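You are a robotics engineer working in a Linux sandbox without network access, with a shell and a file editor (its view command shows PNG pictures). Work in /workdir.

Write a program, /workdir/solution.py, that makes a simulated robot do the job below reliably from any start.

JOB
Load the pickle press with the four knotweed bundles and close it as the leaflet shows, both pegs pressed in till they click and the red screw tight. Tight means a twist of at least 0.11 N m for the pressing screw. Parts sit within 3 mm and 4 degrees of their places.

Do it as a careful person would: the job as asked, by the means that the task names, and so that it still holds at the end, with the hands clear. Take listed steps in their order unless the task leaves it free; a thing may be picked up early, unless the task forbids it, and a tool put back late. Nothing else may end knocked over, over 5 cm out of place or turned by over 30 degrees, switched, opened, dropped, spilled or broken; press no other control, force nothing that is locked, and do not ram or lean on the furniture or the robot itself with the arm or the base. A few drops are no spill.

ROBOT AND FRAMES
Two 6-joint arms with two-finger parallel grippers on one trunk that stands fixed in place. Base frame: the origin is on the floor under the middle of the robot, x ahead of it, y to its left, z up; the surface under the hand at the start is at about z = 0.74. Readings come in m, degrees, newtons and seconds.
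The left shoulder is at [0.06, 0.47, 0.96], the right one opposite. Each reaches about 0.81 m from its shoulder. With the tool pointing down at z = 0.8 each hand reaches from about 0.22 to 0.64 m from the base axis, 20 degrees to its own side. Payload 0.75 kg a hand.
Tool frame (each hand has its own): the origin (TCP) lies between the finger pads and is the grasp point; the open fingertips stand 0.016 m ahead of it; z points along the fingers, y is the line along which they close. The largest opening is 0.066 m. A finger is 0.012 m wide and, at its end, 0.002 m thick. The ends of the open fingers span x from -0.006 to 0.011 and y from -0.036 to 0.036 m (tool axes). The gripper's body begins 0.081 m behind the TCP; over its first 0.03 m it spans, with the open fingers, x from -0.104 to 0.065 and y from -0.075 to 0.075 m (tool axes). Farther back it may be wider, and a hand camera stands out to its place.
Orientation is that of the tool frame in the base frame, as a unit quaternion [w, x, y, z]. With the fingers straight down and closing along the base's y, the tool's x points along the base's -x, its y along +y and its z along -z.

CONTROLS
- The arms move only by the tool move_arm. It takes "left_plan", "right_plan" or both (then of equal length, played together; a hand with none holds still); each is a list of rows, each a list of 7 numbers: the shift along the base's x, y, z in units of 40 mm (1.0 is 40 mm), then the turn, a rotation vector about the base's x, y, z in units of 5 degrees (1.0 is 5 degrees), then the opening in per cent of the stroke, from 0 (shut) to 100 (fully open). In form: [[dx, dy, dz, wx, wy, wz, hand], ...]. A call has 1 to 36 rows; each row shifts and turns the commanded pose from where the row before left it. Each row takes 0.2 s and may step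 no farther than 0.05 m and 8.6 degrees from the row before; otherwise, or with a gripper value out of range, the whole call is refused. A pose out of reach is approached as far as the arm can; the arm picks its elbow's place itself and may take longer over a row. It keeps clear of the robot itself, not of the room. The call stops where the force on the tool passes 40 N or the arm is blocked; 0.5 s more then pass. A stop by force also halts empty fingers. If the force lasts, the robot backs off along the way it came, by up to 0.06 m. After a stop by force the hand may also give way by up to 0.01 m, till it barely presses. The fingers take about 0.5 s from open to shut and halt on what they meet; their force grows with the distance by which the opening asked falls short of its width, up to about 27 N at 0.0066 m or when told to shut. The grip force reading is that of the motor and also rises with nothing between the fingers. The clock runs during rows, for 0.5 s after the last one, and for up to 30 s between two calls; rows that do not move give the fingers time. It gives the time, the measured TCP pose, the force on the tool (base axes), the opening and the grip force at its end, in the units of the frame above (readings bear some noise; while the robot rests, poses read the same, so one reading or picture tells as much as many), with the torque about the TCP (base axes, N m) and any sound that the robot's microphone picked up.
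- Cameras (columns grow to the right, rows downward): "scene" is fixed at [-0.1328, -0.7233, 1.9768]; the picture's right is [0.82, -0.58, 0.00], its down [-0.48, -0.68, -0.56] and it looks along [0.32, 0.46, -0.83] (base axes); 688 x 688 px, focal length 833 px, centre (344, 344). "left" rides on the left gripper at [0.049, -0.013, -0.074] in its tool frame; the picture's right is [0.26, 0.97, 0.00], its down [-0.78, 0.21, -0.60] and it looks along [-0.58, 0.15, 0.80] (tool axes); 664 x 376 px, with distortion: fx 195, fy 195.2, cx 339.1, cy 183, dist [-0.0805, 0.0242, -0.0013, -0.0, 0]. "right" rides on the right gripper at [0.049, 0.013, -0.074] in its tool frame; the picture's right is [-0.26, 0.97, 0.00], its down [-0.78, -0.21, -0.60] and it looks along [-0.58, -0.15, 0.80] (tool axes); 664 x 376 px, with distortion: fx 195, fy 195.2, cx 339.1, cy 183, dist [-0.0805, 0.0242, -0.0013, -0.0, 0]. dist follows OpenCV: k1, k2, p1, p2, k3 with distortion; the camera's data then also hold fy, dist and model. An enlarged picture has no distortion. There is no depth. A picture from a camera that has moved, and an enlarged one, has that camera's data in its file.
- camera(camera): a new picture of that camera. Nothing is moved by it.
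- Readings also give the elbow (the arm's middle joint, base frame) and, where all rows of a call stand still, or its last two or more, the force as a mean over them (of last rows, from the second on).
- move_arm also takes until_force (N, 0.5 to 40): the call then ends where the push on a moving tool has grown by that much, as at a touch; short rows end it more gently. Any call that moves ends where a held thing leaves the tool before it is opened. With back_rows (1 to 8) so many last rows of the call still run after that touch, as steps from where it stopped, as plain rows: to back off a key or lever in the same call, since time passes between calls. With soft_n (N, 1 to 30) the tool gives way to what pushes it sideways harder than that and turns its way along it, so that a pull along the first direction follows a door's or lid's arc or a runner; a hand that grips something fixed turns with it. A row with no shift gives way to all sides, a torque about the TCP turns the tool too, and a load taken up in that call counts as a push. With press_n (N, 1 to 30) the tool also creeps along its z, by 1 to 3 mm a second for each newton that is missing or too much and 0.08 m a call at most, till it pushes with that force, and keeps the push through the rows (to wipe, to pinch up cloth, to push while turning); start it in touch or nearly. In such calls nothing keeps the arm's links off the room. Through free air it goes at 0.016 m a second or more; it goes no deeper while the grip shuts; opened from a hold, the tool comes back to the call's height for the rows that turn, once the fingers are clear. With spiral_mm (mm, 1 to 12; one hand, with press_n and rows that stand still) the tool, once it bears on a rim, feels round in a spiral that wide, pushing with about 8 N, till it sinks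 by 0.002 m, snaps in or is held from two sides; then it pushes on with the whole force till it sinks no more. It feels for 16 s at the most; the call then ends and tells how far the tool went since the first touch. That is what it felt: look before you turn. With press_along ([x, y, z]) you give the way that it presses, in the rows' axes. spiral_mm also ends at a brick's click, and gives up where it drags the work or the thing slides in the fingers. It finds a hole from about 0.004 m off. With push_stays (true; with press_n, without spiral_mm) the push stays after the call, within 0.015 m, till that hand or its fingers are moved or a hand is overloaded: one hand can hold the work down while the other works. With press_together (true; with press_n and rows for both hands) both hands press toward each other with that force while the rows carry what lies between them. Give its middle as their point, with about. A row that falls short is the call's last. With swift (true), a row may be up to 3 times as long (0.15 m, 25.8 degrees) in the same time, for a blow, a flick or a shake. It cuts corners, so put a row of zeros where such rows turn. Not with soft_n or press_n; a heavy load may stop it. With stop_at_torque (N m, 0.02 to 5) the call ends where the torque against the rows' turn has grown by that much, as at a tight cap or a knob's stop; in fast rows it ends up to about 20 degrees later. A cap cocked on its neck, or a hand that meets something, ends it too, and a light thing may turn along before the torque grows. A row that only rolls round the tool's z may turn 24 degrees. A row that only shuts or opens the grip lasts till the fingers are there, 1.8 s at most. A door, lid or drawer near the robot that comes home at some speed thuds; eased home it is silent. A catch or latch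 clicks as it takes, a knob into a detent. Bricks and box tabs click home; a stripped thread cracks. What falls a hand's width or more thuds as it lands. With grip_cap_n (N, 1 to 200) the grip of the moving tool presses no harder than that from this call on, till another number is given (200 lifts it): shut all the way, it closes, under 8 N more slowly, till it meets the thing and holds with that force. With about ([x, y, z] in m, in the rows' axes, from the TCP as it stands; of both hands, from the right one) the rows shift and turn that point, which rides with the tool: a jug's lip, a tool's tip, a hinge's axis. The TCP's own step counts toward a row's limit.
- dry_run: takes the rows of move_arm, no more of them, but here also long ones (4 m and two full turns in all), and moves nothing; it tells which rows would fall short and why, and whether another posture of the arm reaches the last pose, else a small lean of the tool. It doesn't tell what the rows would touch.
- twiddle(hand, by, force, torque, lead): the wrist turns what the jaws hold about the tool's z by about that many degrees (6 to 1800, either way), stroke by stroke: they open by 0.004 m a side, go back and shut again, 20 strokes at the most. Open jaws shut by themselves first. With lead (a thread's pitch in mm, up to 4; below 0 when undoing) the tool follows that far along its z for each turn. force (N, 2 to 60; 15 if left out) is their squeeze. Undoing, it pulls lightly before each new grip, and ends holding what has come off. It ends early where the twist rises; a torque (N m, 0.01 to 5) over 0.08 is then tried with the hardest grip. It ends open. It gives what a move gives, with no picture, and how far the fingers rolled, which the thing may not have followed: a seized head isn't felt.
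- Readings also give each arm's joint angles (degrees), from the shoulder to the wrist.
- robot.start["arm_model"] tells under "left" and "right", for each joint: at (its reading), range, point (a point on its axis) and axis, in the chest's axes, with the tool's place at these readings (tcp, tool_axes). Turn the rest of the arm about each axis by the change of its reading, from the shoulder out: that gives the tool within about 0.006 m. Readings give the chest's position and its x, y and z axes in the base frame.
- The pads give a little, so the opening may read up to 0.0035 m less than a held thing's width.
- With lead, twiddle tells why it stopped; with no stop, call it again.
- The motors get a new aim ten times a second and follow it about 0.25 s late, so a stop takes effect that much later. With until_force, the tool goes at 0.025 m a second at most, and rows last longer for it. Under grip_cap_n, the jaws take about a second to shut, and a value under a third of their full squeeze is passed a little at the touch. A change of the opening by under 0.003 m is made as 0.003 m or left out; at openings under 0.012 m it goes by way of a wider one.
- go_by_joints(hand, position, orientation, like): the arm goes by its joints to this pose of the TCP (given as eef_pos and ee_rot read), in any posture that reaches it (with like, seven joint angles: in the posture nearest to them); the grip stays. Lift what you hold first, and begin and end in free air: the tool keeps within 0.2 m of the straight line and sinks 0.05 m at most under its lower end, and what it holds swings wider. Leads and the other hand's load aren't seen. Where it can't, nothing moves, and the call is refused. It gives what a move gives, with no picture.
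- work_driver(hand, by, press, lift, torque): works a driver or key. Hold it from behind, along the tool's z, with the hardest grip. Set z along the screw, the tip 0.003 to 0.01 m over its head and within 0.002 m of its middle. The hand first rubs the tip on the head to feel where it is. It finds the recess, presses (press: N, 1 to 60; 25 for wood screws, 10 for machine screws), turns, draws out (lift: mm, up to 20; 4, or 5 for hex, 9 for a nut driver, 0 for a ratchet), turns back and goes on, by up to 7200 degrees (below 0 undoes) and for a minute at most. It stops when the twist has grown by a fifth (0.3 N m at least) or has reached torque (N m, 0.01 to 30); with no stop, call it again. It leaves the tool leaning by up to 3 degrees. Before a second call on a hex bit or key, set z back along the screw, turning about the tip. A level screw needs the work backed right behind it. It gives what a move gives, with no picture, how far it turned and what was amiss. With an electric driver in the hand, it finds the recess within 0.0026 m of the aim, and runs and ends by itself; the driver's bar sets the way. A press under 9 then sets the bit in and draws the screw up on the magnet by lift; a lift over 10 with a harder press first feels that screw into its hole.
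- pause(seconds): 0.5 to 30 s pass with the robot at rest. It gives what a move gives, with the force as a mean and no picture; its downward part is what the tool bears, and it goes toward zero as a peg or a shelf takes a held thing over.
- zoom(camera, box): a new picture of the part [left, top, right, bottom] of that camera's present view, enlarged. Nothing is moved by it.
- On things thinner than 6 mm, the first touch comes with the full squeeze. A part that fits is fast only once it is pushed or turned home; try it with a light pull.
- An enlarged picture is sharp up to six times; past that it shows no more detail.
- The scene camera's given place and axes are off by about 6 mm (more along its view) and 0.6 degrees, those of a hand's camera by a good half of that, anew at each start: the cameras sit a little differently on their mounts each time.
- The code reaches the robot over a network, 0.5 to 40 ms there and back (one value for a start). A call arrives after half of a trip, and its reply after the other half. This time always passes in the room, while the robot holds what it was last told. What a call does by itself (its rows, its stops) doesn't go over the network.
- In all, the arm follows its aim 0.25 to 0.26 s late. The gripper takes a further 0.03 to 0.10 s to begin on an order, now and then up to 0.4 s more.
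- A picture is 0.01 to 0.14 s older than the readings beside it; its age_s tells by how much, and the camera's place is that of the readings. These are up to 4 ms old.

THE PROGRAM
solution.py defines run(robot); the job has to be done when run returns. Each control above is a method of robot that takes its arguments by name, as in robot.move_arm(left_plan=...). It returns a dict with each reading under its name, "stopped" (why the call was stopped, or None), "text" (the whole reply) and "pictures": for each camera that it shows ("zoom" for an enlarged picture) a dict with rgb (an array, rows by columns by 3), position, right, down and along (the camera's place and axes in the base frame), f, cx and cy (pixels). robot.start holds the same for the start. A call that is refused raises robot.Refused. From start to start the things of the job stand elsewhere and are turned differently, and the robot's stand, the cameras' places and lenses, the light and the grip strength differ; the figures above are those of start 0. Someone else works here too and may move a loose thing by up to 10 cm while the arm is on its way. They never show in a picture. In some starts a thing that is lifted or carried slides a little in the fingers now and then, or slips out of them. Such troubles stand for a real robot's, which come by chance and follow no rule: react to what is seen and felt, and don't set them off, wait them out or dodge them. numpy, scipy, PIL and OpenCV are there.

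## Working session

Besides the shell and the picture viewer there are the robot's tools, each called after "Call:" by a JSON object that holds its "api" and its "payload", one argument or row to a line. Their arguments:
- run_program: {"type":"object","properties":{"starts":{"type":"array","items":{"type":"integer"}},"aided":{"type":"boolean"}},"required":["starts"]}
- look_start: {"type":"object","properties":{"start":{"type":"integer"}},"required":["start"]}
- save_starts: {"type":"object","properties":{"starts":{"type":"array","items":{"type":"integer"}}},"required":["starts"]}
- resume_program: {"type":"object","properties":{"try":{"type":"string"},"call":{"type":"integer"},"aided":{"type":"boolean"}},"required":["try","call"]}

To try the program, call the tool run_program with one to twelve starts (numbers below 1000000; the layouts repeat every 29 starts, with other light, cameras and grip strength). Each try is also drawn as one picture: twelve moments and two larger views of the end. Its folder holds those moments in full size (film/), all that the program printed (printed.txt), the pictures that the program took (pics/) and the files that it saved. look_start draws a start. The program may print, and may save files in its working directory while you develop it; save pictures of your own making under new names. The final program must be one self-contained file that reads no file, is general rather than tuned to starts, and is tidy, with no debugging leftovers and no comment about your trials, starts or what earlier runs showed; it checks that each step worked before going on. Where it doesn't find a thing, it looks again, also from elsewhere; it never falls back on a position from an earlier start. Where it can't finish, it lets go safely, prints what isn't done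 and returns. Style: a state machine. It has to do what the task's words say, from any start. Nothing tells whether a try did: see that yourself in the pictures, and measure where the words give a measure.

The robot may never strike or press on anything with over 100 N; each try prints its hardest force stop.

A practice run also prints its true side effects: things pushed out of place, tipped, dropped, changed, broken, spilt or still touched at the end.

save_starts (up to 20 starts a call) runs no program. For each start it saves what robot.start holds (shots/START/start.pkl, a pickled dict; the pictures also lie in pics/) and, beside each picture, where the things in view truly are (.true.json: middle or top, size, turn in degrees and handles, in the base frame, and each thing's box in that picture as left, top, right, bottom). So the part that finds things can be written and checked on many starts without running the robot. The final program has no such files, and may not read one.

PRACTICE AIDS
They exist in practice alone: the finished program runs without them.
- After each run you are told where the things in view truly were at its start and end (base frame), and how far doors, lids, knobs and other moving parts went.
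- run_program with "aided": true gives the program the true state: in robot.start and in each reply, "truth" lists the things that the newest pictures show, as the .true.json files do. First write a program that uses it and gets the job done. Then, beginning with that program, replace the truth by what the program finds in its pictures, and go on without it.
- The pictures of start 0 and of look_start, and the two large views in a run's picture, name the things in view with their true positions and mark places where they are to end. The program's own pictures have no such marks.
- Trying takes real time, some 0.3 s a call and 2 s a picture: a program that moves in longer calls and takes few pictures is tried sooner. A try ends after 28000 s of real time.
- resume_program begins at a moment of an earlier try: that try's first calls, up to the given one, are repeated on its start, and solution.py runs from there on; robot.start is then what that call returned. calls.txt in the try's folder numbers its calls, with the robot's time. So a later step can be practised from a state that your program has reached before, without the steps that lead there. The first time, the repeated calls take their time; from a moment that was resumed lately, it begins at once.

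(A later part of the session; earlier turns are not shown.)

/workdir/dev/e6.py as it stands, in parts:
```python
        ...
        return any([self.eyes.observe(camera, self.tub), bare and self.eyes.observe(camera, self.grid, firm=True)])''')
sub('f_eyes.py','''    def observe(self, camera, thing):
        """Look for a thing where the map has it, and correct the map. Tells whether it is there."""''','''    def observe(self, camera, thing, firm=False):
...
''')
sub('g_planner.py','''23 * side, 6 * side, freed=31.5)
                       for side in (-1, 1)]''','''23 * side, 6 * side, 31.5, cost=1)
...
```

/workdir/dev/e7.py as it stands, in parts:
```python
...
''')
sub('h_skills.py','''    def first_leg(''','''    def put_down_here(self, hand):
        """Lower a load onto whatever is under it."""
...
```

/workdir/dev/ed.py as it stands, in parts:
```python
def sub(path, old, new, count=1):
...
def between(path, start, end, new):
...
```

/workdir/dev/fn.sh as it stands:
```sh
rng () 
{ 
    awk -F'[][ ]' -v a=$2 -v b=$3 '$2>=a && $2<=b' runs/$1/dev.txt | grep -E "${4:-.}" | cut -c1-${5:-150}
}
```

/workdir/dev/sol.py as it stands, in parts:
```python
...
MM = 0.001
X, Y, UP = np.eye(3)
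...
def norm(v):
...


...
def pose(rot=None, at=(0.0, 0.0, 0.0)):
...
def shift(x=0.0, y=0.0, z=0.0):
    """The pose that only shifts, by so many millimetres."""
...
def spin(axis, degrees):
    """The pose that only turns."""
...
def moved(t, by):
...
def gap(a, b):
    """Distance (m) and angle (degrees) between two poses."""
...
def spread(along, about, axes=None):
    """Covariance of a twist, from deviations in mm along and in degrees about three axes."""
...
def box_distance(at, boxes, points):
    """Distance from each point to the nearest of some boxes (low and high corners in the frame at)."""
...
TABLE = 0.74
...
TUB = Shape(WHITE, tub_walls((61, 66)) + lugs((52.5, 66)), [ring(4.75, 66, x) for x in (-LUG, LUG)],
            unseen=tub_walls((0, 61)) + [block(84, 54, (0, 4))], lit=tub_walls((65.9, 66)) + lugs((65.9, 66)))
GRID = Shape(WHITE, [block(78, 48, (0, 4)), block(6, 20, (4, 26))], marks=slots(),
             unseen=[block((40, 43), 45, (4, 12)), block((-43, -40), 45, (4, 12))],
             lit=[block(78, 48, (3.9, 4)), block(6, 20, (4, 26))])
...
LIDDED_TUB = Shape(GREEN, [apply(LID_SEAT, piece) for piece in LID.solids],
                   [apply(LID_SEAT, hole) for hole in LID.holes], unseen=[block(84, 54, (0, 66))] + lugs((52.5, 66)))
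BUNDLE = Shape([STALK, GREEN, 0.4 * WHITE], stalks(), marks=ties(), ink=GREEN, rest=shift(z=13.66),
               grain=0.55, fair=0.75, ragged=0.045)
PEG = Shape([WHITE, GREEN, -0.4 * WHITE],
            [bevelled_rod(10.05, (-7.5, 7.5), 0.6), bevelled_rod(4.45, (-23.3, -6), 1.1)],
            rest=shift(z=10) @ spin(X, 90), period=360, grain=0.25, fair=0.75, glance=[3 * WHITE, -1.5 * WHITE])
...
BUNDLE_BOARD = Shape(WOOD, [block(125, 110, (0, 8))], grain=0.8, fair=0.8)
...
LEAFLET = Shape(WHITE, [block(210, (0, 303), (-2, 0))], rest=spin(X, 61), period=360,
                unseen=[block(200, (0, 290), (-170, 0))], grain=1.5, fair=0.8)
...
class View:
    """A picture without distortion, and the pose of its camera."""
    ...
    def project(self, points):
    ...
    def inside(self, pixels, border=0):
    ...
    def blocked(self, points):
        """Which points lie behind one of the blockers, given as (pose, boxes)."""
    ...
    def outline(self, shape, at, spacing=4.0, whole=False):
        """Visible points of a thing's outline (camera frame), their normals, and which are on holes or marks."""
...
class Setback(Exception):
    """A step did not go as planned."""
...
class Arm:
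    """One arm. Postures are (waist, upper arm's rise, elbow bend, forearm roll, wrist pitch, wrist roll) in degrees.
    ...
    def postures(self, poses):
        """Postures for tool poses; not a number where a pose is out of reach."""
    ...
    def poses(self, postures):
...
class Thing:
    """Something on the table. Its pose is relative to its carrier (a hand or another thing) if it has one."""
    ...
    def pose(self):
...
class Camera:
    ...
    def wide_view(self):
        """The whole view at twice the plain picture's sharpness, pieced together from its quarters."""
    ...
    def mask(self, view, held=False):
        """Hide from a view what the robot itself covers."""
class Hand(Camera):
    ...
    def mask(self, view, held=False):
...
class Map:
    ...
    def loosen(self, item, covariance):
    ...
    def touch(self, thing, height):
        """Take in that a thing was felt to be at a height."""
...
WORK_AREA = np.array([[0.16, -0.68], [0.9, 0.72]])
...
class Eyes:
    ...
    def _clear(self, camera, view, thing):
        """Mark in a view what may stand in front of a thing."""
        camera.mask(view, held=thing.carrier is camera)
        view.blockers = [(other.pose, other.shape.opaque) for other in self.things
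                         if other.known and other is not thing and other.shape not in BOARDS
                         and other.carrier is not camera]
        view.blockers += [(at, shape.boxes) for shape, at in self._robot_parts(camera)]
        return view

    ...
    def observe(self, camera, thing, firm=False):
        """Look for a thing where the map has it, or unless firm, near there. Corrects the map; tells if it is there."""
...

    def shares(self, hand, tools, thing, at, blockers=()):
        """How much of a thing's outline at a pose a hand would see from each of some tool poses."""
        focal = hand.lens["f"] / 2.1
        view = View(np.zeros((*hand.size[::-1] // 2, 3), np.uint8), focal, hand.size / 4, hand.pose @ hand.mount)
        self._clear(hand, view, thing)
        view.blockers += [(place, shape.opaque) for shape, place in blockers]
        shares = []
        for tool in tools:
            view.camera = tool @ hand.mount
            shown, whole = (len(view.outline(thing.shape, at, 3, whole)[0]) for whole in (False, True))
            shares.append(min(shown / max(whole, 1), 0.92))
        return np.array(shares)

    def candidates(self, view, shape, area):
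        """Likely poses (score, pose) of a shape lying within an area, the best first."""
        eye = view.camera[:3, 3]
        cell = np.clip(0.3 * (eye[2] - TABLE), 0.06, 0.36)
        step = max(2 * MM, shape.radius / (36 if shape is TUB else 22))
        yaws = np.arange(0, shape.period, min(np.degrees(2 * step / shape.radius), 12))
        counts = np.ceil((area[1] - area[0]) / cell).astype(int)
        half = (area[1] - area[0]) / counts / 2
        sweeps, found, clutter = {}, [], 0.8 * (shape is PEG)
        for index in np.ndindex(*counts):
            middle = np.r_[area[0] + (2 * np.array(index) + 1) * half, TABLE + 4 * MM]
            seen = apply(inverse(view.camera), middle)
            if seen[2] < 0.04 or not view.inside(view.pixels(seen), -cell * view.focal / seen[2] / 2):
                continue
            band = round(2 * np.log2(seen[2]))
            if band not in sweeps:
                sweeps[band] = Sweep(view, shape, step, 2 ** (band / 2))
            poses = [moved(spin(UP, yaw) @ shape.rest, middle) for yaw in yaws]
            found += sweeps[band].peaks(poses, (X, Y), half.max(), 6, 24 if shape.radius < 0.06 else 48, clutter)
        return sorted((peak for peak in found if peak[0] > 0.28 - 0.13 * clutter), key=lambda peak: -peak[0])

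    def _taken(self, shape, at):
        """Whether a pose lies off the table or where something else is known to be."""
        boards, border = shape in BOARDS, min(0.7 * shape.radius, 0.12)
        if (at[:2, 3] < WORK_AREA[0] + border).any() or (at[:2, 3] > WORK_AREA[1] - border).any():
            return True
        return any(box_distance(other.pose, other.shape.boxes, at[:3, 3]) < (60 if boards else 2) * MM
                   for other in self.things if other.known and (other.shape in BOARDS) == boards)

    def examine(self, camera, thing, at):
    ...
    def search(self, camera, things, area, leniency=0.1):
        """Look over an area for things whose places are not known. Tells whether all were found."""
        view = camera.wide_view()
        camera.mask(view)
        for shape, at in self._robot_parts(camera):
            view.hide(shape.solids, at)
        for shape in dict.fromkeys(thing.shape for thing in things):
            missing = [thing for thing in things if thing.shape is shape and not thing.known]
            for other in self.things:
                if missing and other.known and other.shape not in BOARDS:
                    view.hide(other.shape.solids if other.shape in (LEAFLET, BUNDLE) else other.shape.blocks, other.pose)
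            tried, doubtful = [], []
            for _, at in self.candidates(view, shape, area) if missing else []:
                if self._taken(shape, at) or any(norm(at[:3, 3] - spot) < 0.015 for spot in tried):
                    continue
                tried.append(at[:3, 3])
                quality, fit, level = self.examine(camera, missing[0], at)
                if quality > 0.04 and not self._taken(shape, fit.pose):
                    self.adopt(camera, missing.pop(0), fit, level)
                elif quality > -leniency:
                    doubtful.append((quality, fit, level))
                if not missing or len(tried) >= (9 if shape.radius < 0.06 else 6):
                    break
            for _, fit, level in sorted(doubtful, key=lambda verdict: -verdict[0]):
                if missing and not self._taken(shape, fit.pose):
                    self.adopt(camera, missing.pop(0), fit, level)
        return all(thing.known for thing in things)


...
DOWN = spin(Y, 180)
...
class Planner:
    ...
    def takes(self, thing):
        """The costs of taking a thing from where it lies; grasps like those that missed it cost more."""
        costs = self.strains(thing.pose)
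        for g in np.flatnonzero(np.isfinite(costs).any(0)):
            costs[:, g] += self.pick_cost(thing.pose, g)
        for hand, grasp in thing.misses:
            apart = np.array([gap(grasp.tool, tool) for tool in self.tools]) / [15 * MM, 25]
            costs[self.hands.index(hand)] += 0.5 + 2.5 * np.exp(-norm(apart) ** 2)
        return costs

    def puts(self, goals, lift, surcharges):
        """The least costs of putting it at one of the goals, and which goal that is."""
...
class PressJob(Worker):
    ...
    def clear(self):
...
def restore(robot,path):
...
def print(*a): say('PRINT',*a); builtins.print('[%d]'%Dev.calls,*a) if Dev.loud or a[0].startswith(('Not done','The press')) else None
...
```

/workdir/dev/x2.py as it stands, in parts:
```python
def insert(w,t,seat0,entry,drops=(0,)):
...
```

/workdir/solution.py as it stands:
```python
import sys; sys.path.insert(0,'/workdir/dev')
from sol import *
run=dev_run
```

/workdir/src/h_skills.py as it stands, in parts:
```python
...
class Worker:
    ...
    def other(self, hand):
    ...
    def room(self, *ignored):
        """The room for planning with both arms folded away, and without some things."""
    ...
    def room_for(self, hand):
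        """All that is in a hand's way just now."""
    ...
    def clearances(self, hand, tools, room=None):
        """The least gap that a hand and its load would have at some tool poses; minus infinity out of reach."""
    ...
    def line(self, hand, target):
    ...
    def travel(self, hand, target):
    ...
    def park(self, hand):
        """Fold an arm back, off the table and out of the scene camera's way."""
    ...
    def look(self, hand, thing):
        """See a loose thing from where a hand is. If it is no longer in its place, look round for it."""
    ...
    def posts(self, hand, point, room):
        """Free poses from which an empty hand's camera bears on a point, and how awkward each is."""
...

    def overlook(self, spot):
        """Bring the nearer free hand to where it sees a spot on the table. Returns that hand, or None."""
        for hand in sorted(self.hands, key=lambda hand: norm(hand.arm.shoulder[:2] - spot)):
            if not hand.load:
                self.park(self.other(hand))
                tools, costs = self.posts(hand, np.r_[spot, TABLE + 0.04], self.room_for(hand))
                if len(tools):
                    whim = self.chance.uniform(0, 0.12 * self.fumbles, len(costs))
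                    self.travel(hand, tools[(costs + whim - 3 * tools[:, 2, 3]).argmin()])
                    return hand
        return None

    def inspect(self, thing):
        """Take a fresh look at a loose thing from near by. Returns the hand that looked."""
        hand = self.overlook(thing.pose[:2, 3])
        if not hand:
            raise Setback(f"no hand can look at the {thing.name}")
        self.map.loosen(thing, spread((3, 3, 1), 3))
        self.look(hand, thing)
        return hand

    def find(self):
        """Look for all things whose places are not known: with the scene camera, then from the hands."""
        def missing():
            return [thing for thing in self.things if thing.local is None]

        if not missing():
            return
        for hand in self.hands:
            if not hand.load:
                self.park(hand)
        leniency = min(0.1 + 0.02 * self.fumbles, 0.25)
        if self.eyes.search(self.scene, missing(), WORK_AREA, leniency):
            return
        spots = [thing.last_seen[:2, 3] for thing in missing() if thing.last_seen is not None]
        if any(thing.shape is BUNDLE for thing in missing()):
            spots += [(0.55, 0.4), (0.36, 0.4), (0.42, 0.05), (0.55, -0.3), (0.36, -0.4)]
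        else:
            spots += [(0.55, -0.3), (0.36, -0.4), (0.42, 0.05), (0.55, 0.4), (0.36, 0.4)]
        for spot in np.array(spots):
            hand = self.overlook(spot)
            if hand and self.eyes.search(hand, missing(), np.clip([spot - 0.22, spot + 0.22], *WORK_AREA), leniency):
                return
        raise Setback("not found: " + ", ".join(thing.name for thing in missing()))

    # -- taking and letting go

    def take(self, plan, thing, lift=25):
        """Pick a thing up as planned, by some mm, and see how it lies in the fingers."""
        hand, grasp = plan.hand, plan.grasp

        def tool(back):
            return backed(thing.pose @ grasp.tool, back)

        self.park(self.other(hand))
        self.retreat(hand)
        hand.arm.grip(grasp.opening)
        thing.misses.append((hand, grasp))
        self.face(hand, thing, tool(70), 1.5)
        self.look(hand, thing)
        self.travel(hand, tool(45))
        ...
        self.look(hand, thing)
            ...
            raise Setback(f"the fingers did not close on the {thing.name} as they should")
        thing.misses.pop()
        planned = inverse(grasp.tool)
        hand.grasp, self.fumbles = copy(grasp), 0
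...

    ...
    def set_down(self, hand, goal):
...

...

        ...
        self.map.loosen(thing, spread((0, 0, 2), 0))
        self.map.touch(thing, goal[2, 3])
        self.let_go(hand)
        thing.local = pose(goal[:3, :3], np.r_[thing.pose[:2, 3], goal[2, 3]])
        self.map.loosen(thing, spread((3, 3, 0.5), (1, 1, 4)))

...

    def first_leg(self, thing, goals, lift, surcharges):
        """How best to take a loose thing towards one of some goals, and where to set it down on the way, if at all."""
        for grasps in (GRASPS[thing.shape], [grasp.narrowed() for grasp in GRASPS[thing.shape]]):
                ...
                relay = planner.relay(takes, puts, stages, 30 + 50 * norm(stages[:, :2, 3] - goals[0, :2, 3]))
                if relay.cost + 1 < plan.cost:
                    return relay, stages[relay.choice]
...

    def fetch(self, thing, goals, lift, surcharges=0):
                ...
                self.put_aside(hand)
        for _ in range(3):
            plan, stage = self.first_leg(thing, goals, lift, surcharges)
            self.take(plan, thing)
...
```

View /workdir/dev/m.png

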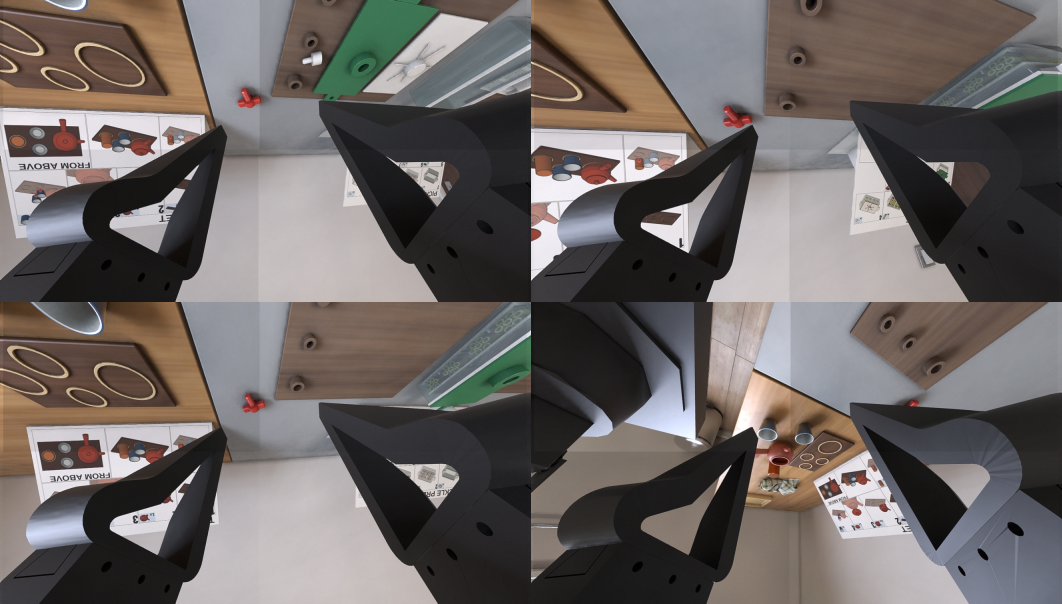

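```bash
cd /workdir; cat > dev/e8.py <<'E'
from ed import *
between('h_skills.py','''    def find(self):''','''    # -- taking and letting go''','''    def lookouts(self):
        """The hands and free tool poses from which to look down on the table."""
        found = []
        for hand in self.hands:
            if not hand.load:
                shoulder, hand.arm.opening = hand.arm.shoulder, Arm.OPEN
                tools = np.array([
                    moved(spin(UP, bearing), shoulder) @ shift(reach, 0, rise) @ spin(UP, swing) @ spin(Y, -tilt) @ DOWN
                    for bearing in -np.sign(shoulder[1]) * np.arange(-20, 61, 16) for reach in (250, 330, 410, 490)
                    for rise in (-30, 30) for swing in (-70, -35, 0, 35, 70) for tilt in (0, 20)])
                found.append((hand, tools[self.clearances(hand, tools, self.room()) > 40 * MM]))
        return found

    def likelihoods(self, thing, spots):
        """How likely a missing thing is to lie at each of some spots."""
        if thing.last_seen is not None:
            return 0.03 + np.exp(-(norm(spots[:, :2] - thing.last_seen[:2, 3]) / 0.12) ** 2)
        return np.where((spots[:, 1] > 0) == (thing.shape in (BUNDLE, BUNDLE_BOARD, GRID)), 1, 0.25)

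    def find(self):
        """Look for all things whose places are not known: with the scene camera, then from the hands."""
        def missing():
            return [thing for thing in self.things if thing.local is None]

        if not missing():
            return
        for hand in self.hands:
            if not hand.load:
                self.park(hand)
        leniency = min(0.1 + 0.02 * self.fumbles, 0.25)
        if self.eyes.search(self.scene, missing(), WORK_AREA, leniency):
            return
        spots = np.array([(x, y, TABLE + 0.015) for x in np.arange(0.26, 0.85, 0.04) for y in np.arange(-0.62, 0.67, 0.04)])
        views = [(hand, tool, chances) for hand, tools in self.lookouts()
                 for tool, chances in zip(tools, self.eyes.chances(hand, tools, spots))]
        unsearched = self.chance.uniform(1 / (1 + self.fumbles), 1, len(spots))
        for _ in range(min(8, len(views))):
            weights = unsearched * sum(self.likelihoods(thing, spots) for thing in missing())
            hand, tool, chances = views.pop(np.argmax([view[2] @ weights for view in views]))
            self.park(self.other(hand))
            self.travel(hand, tool)
            area = np.clip([spots[chances > 0].min(0) - 0.04, spots[chances > 0].max(0) + 0.04], -1, 1)[:, :2]
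            if self.eyes.search(hand, missing(), area, leniency):
                return
            unsearched *= 1 - 0.9 * chances
        raise Setback("not found: " + ", ".join(thing.name for thing in missing()))

''')
sub('h_skills.py','''            area = np.clip([spots[chances > 0].min(0) - 0.04, spots[chances > 0].max(0) + 0.04], -1, 1)[:, :2]
            if self.eyes.search(hand, missing(), area, leniency):''','''            shown = spots[chances > 0, :2]
            if self.eyes.search(hand, missing(), np.array([shown.min(0) - 0.04, shown.max(0) + 0.04]), leniency):''')
between('h_skills.py','''    def overlook(self''','''    def lookouts(''','''    def inspect(self, thing):
        """Take a fresh look at a loose thing from near by. Returns the hand that looked."""
        spot = thing.pose[:2, 3]
        for hand in sorted(self.hands, key=lambda hand: norm(hand.arm.shoulder[:2] - spot)):
            if hand.load:
                continue
            self.park(self.other(hand))
            tools, costs = self.posts(hand, np.r_[spot, TABLE + 0.04], self.room_for(hand))
            if len(tools):
                whim = self.chance.uniform(0, 0.12 * self.fumbles, len(costs))
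                self.travel(hand, tools[(costs + whim - 3 * tools[:, 2, 3]).argmin()])
                self.map.loosen(thing, spread((3, 3, 1), 3))
                self.look(hand, thing)
                return hand
        raise Setback(f"no hand can look at the {thing.name}")

''')
between('f_eyes.py','''    def shares(self''','''    def candidates(''','''    def _sketch(self, hand, thing=None):
        """An empty view from a hand, with what would be in its way."""
        blank = np.zeros((*hand.size[::-1] // 2, 3), np.uint8)
        return self._clear(hand, View(blank, hand.lens["f"] / 2.1, hand.size / 4, hand.pose @ hand.mount), thing)

    def shares(self, hand, tools, thing, at, blockers=()):
        """How much of a thing's outline at a pose a hand would see from each of some tool poses."""
        view, shares = self._sketch(hand, thing), []
        view.blockers += [(place, shape.opaque) for shape, place in blockers]
        for tool in tools:
            view.camera = tool @ hand.mount
            shown, whole = (len(view.outline(thing.shape, at, 3, whole)[0]) for whole in (False, True))
            shares.append(min(shown / max(whole, 1), 0.92))
        return np.array(shares)

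    def chances(self, hand, tools, spots):
        """How likely a hand is to notice a small thing at each of some spots, from each of some tool poses."""
        view = self._sketch(hand)
        view.hidden = cv2.dilate(view.hidden, np.ones((15, 15), np.uint8))
        view.blockers = [(thing.pose, thing.shape.boxes) for thing in self.things
                         if thing.known and thing.shape in (TUB, LIDDED_TUB, LEAFLET)]
        chances = np.zeros((len(tools), len(spots)))
        for row, tool in zip(chances, tools):
            view.camera = tool @ hand.mount
            shown = np.flatnonzero(view.inside(view.project(spots), 10))
            x, y = view.project(spots[shown]).astype(int).T
            shown = shown[(view.hidden[y, x] == 0) & ~view.blocked(spots[shown])]
            row[shown] = np.clip((0.47 - norm(spots[shown] - view.camera[:3, 3])) / 0.14, 0, 1)
        return chances

''')
sub('f_eyes.py','''        camera.mask(view, held=thing.carrier is camera)''','''        camera.mask(view, held=thing is not None and thing.carrier is camera)''')
sub('f_eyes.py','''        view = camera.wide_view()
''','''        for twin in self.things:
            if isinstance(camera, Hand) and twin.known and not twin.carrier and any(
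                    twin.shape is thing.shape for thing in things):
                self.observe(camera, twin, firm=True)
        view = camera.wide_view()
''')
sub('f_eyes.py','''        return any(box_distance(other.pose, other.shape.boxes, at[:3, 3]) < (60 if boards else 2) * MM
''','''        return any(box_distance(other.pose, other.shape.boxes, at[:3, 3])
                   < (60 if boards else 9 if other.shape is shape else 2) * MM
''')
sub('h_skills.py','''        thing.misses.append((hand, grasp))''','''        thing.misses.append((hand, thing.pose @ grasp.tool))''')
sub('h_skills.py','''        thing.misses.pop()
''','''        thing.misses.clear()
''')
between('g_planner.py','''        for hand, grasp in thing.misses:''','''        return costs

    def puts''','''        for hand, missed in thing.misses:
            apart = np.array([gap(missed, thing.pose @ tool) for tool in self.tools]) / [20 * MM, 25]
            costs[self.hands.index(hand)] += 3 * np.exp(-norm(apart) ** 2) + 0.5 * (apart[:, 0] < 2)
''')
sub('h_skills.py','''    def first_leg(self, thing, goals, lift, surcharges):
        """How best to take a loose thing towards one of some goals, and where to set it down on the way, if at all."""''','''    def first_leg(self, thing, goals, lift, surcharges, toll):
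        """How best to take a loose thing towards one of some goals, and where to set it down on the way, if at all.

        Setting it down has to save more than the toll.
        """''')
sub('h_skills.py','''relay.cost + 1 < plan.cost''','''relay.cost + toll < plan.cost''')
sub('h_skills.py','''        for _ in range(3):
            plan, stage = self.first_leg(thing, goals, lift, surcharges)''','''        for toll in (1, 4, 10):
            plan, stage = self.first_leg(thing, goals, lift, surcharges, toll)''')
sub('h_skills.py','''        self.map.touch(thing, goal[2, 3])
''','''        self.map.touch(thing, goal[2, 3])
        self.line(hand, hand.pose)
''')
E
cd dev; python3 e8.py; cd ..; python3 dev/build.py; cat > dev/t25.py <<'E'
import sys; sys.path.insert(0,'/workdir/dev'); import os; os.chdir('/tmp')
from sol import *
import glob,time
job,_=restore(None,sorted(glob.glob('/workdir/runs/053_start3/ck_PEGS_5*.pkl'))[-1])
spots = np.array([(x, y, TABLE + 0.015) for x in np.arange(0.26, 0.85, 0.04) for y in np.arange(-0.62, 0.67, 0.04)])
t=time.time(); views = [(hand, tool, chances) for hand, tools in job.lookouts() for tool, chances in zip(tools, job.eyes.chances(hand, tools, spots))]
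builtins.print(len(views),time.time()-t); un=np.ones(len(spots)); p=Thing('p',PEG)
for i in range(8):
    w=un*job.likelihoods(p,spots); hand,tool,c=views.pop(np.argmax([v[2]@w for v in views])); un*=1-.9*c
    builtins.print(hand.name,tool[:3,3].round(2),hand.arm.postures(tool).round(),'%.2f'%((un*job.likelihoods(p,spots)).sum()/job.likelihoods(p,spots).sum()))
    if i in (2,7):
        for r in un.reshape(15,-1)[::-1]: builtins.print(''.join(str(min(int(v*10),9)) for v in r[::-1]))
E
python3 dev/t25.py
```

```text
673 0.926640510559082
right [ 0.42 -0.28  0.93] [28. 65. 86. -0. 69. 35.] 0.80
right [ 0.54 -0.37  0.93] [12. 50. 62.  0. 78. -0.] 0.67
right [ 0.35 -0.19  0.93] [ 44.  65.  86.   0.  69. -70.] 0.56
999999999999999999999977666679999
999999999999999999999995444499999
999999999999999999999982222299999
999999999999999999887996000099999
999999999999999999765494000079999
999999999999999996543392200499924
999999999999999999321110000000013
999999999999999963100000000000012
999999999999999953000000000000002
999999999999999992100000009999002
999999999999999999900000000002468
999999999999999420000000000002357
999999999999986420000000000002458
999999999999986421000000999002468
999999999999997531099900999993569
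right [ 0.54 -0.37  0.93] [ 12.  50.  62.   0.  78. -35.] 0.48
right [ 0.28 -0.35  0.93] [ 28.  93. 120.   0.  63.   0.] 0.43
left [0.47 0.5  0.93] [ 13.  67.  92. -22.  63.  89.] 0.38
right [ 0.41 -0.13  0.93] [ 44.  50.  62.   0.  78. -70.] 0.34
right [ 0.54 -0.37  0.93] [ 17.  60.  80. -16.  55.  48.] 0.30
999999999999999999998965666658989
776677999999999999886462244256457
554455999999999999632210022031236
332233999999999999421100000010134
110011999999999999210100000000123
900000999579999991000300000000001
990000092999999991000100000000013
990000009999999963000000000000001
999000099999999953000000000000000
999900009999999992100000009900000
999990000299999900000000000000001
999999000246999000000000000000001
999999001246882100000000000000013
999999901357863101000000000000002
999999992468974231090000000000009
```

```bash
cd /workdir; . dev/fn.sh; rng 044_start2 665 720 'STOP|FOUND|PRINT|line|TOOK|travel left' 200 | head -14; rng 051_start10 79 110 'STOP|FOUND|PRINT|TOOK' 200; rng 023_start4 286 292 . 200 | head -5; grep -h "has slid" runs/05*/dev.txt | wc -l
```

```text
[666 973] line left [405.3 127.5 818.5] lag [ 0.9 -0.8  3.7] F [ 2.4 -1.2 -5. ] w 26.9
[667 973] TOOK plate left yaw lean roll 90 0 0 cost 1.5
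[670 980] STOP stopped in row 5 (left hand): the held thing left the tool; the commanded pose is now the measured one
[671 980] PRINT Trying to put the plate on the bundles: the plate slipped out of the fingers
[673 989] travel left [0.09 0.24 1.  ] q [-83. 102. 114.  -1.  77.  -1.] bias [ 3.3  3.6 -1.5 -2.1  1.8  3.7]
[690 1000] travel left [0.35 0.18 0.9 ] q [-46.  76. 118.   3.  16.   1.] bias [ 3.3  3.6 -1.5 -2.1  1.8  3.7]
[698 1012] travel left [0.38 0.02 0.87] q [ -52.   44.   66.  -10.   52. -140.] bias [ 3.3  3.6 -3.5 -1.5  2.   3.7]
[705 1012] PRINT Trying to put the plate on the bundles: the plate is not where it was
[707 1021] travel left [ 0.22 -0.1   0.83] q [-76.  34.  55.   5.  53. -60.] bias [ 3.2  3.2 -4.7  3.1  0.8  3.8]
[719 1021] PRINT Trying to put the plate on the bundles: the plate is not where it was
[80 136] STOP stopped in row 6 (left hand): the held thing left the tool; the commanded pose is now the measured one
[81 137] PRINT Trying to put the grid into the tub: the grid slipped out of the fingers
[89 145] FOUND scene grid [0.46 0.22 0.75] err [2.1 0.1 0. ] yaw 0.2
[102 170] TOOK grid left yaw lean roll -90 9 0 cost 1.0
[286 414]  measure right lid span 3/1 match 1.00 shown 0.80 surp 1.4 [-0.1  0.5 -0.2 -0.   0.3  0.3] err [ 0.6 -0.2  0.4] yaw 0.3
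[287 415] grip right 0.0 -> 37.4 34.1
[288 417] STOP stopped in row 5 (right hand): the held thing left the tool; the commanded pose is now the measured one
[288 417] KEY stopped in row 5 (right hand) the held thing left the tool; the commanded pose is now the measured one
6
```

```bash
cd /workdir; ls; wc -l src/*.py; ls runs | tail -12; cat dev/build.py
```

```text
dev
pics
runs
shots
solution.py
src
start0
   120 src/a_geometry.py
   202 src/b_shapes.py
   262 src/c_vision.py
   203 src/d_arm.py
   240 src/e_map.py
   263 src/f_eyes.py
   282 src/g_planner.py
   368 src/h_skills.py
   575 src/i_job.py
  2515 total
051_start3
051_start6
051_start8
051_start9
052_start10
052_start3
052_start6
052_start8
053_start10
053_start16
053_start3
053_start8
import glob,sys
src=''.join(open(f).read() for f in sorted(glob.glob('/workdir/src/?_*.py')))
if 'final' in sys.argv: open('/workdir/solution.py','w').write(src)
else:
    open('/workdir/dev/sol.py','w').write(src+'\n\n'+open('/workdir/dev/hook.py').read())
    exp=[a for a in sys.argv[1:] if a.endswith('.py')]
    open('/workdir/solution.py','w').write("import sys; sys.path.insert(0,'/workdir/dev')\nfrom sol import *\n"+(open(exp[0]).read() if exp else 'run=dev_run\n'))
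```

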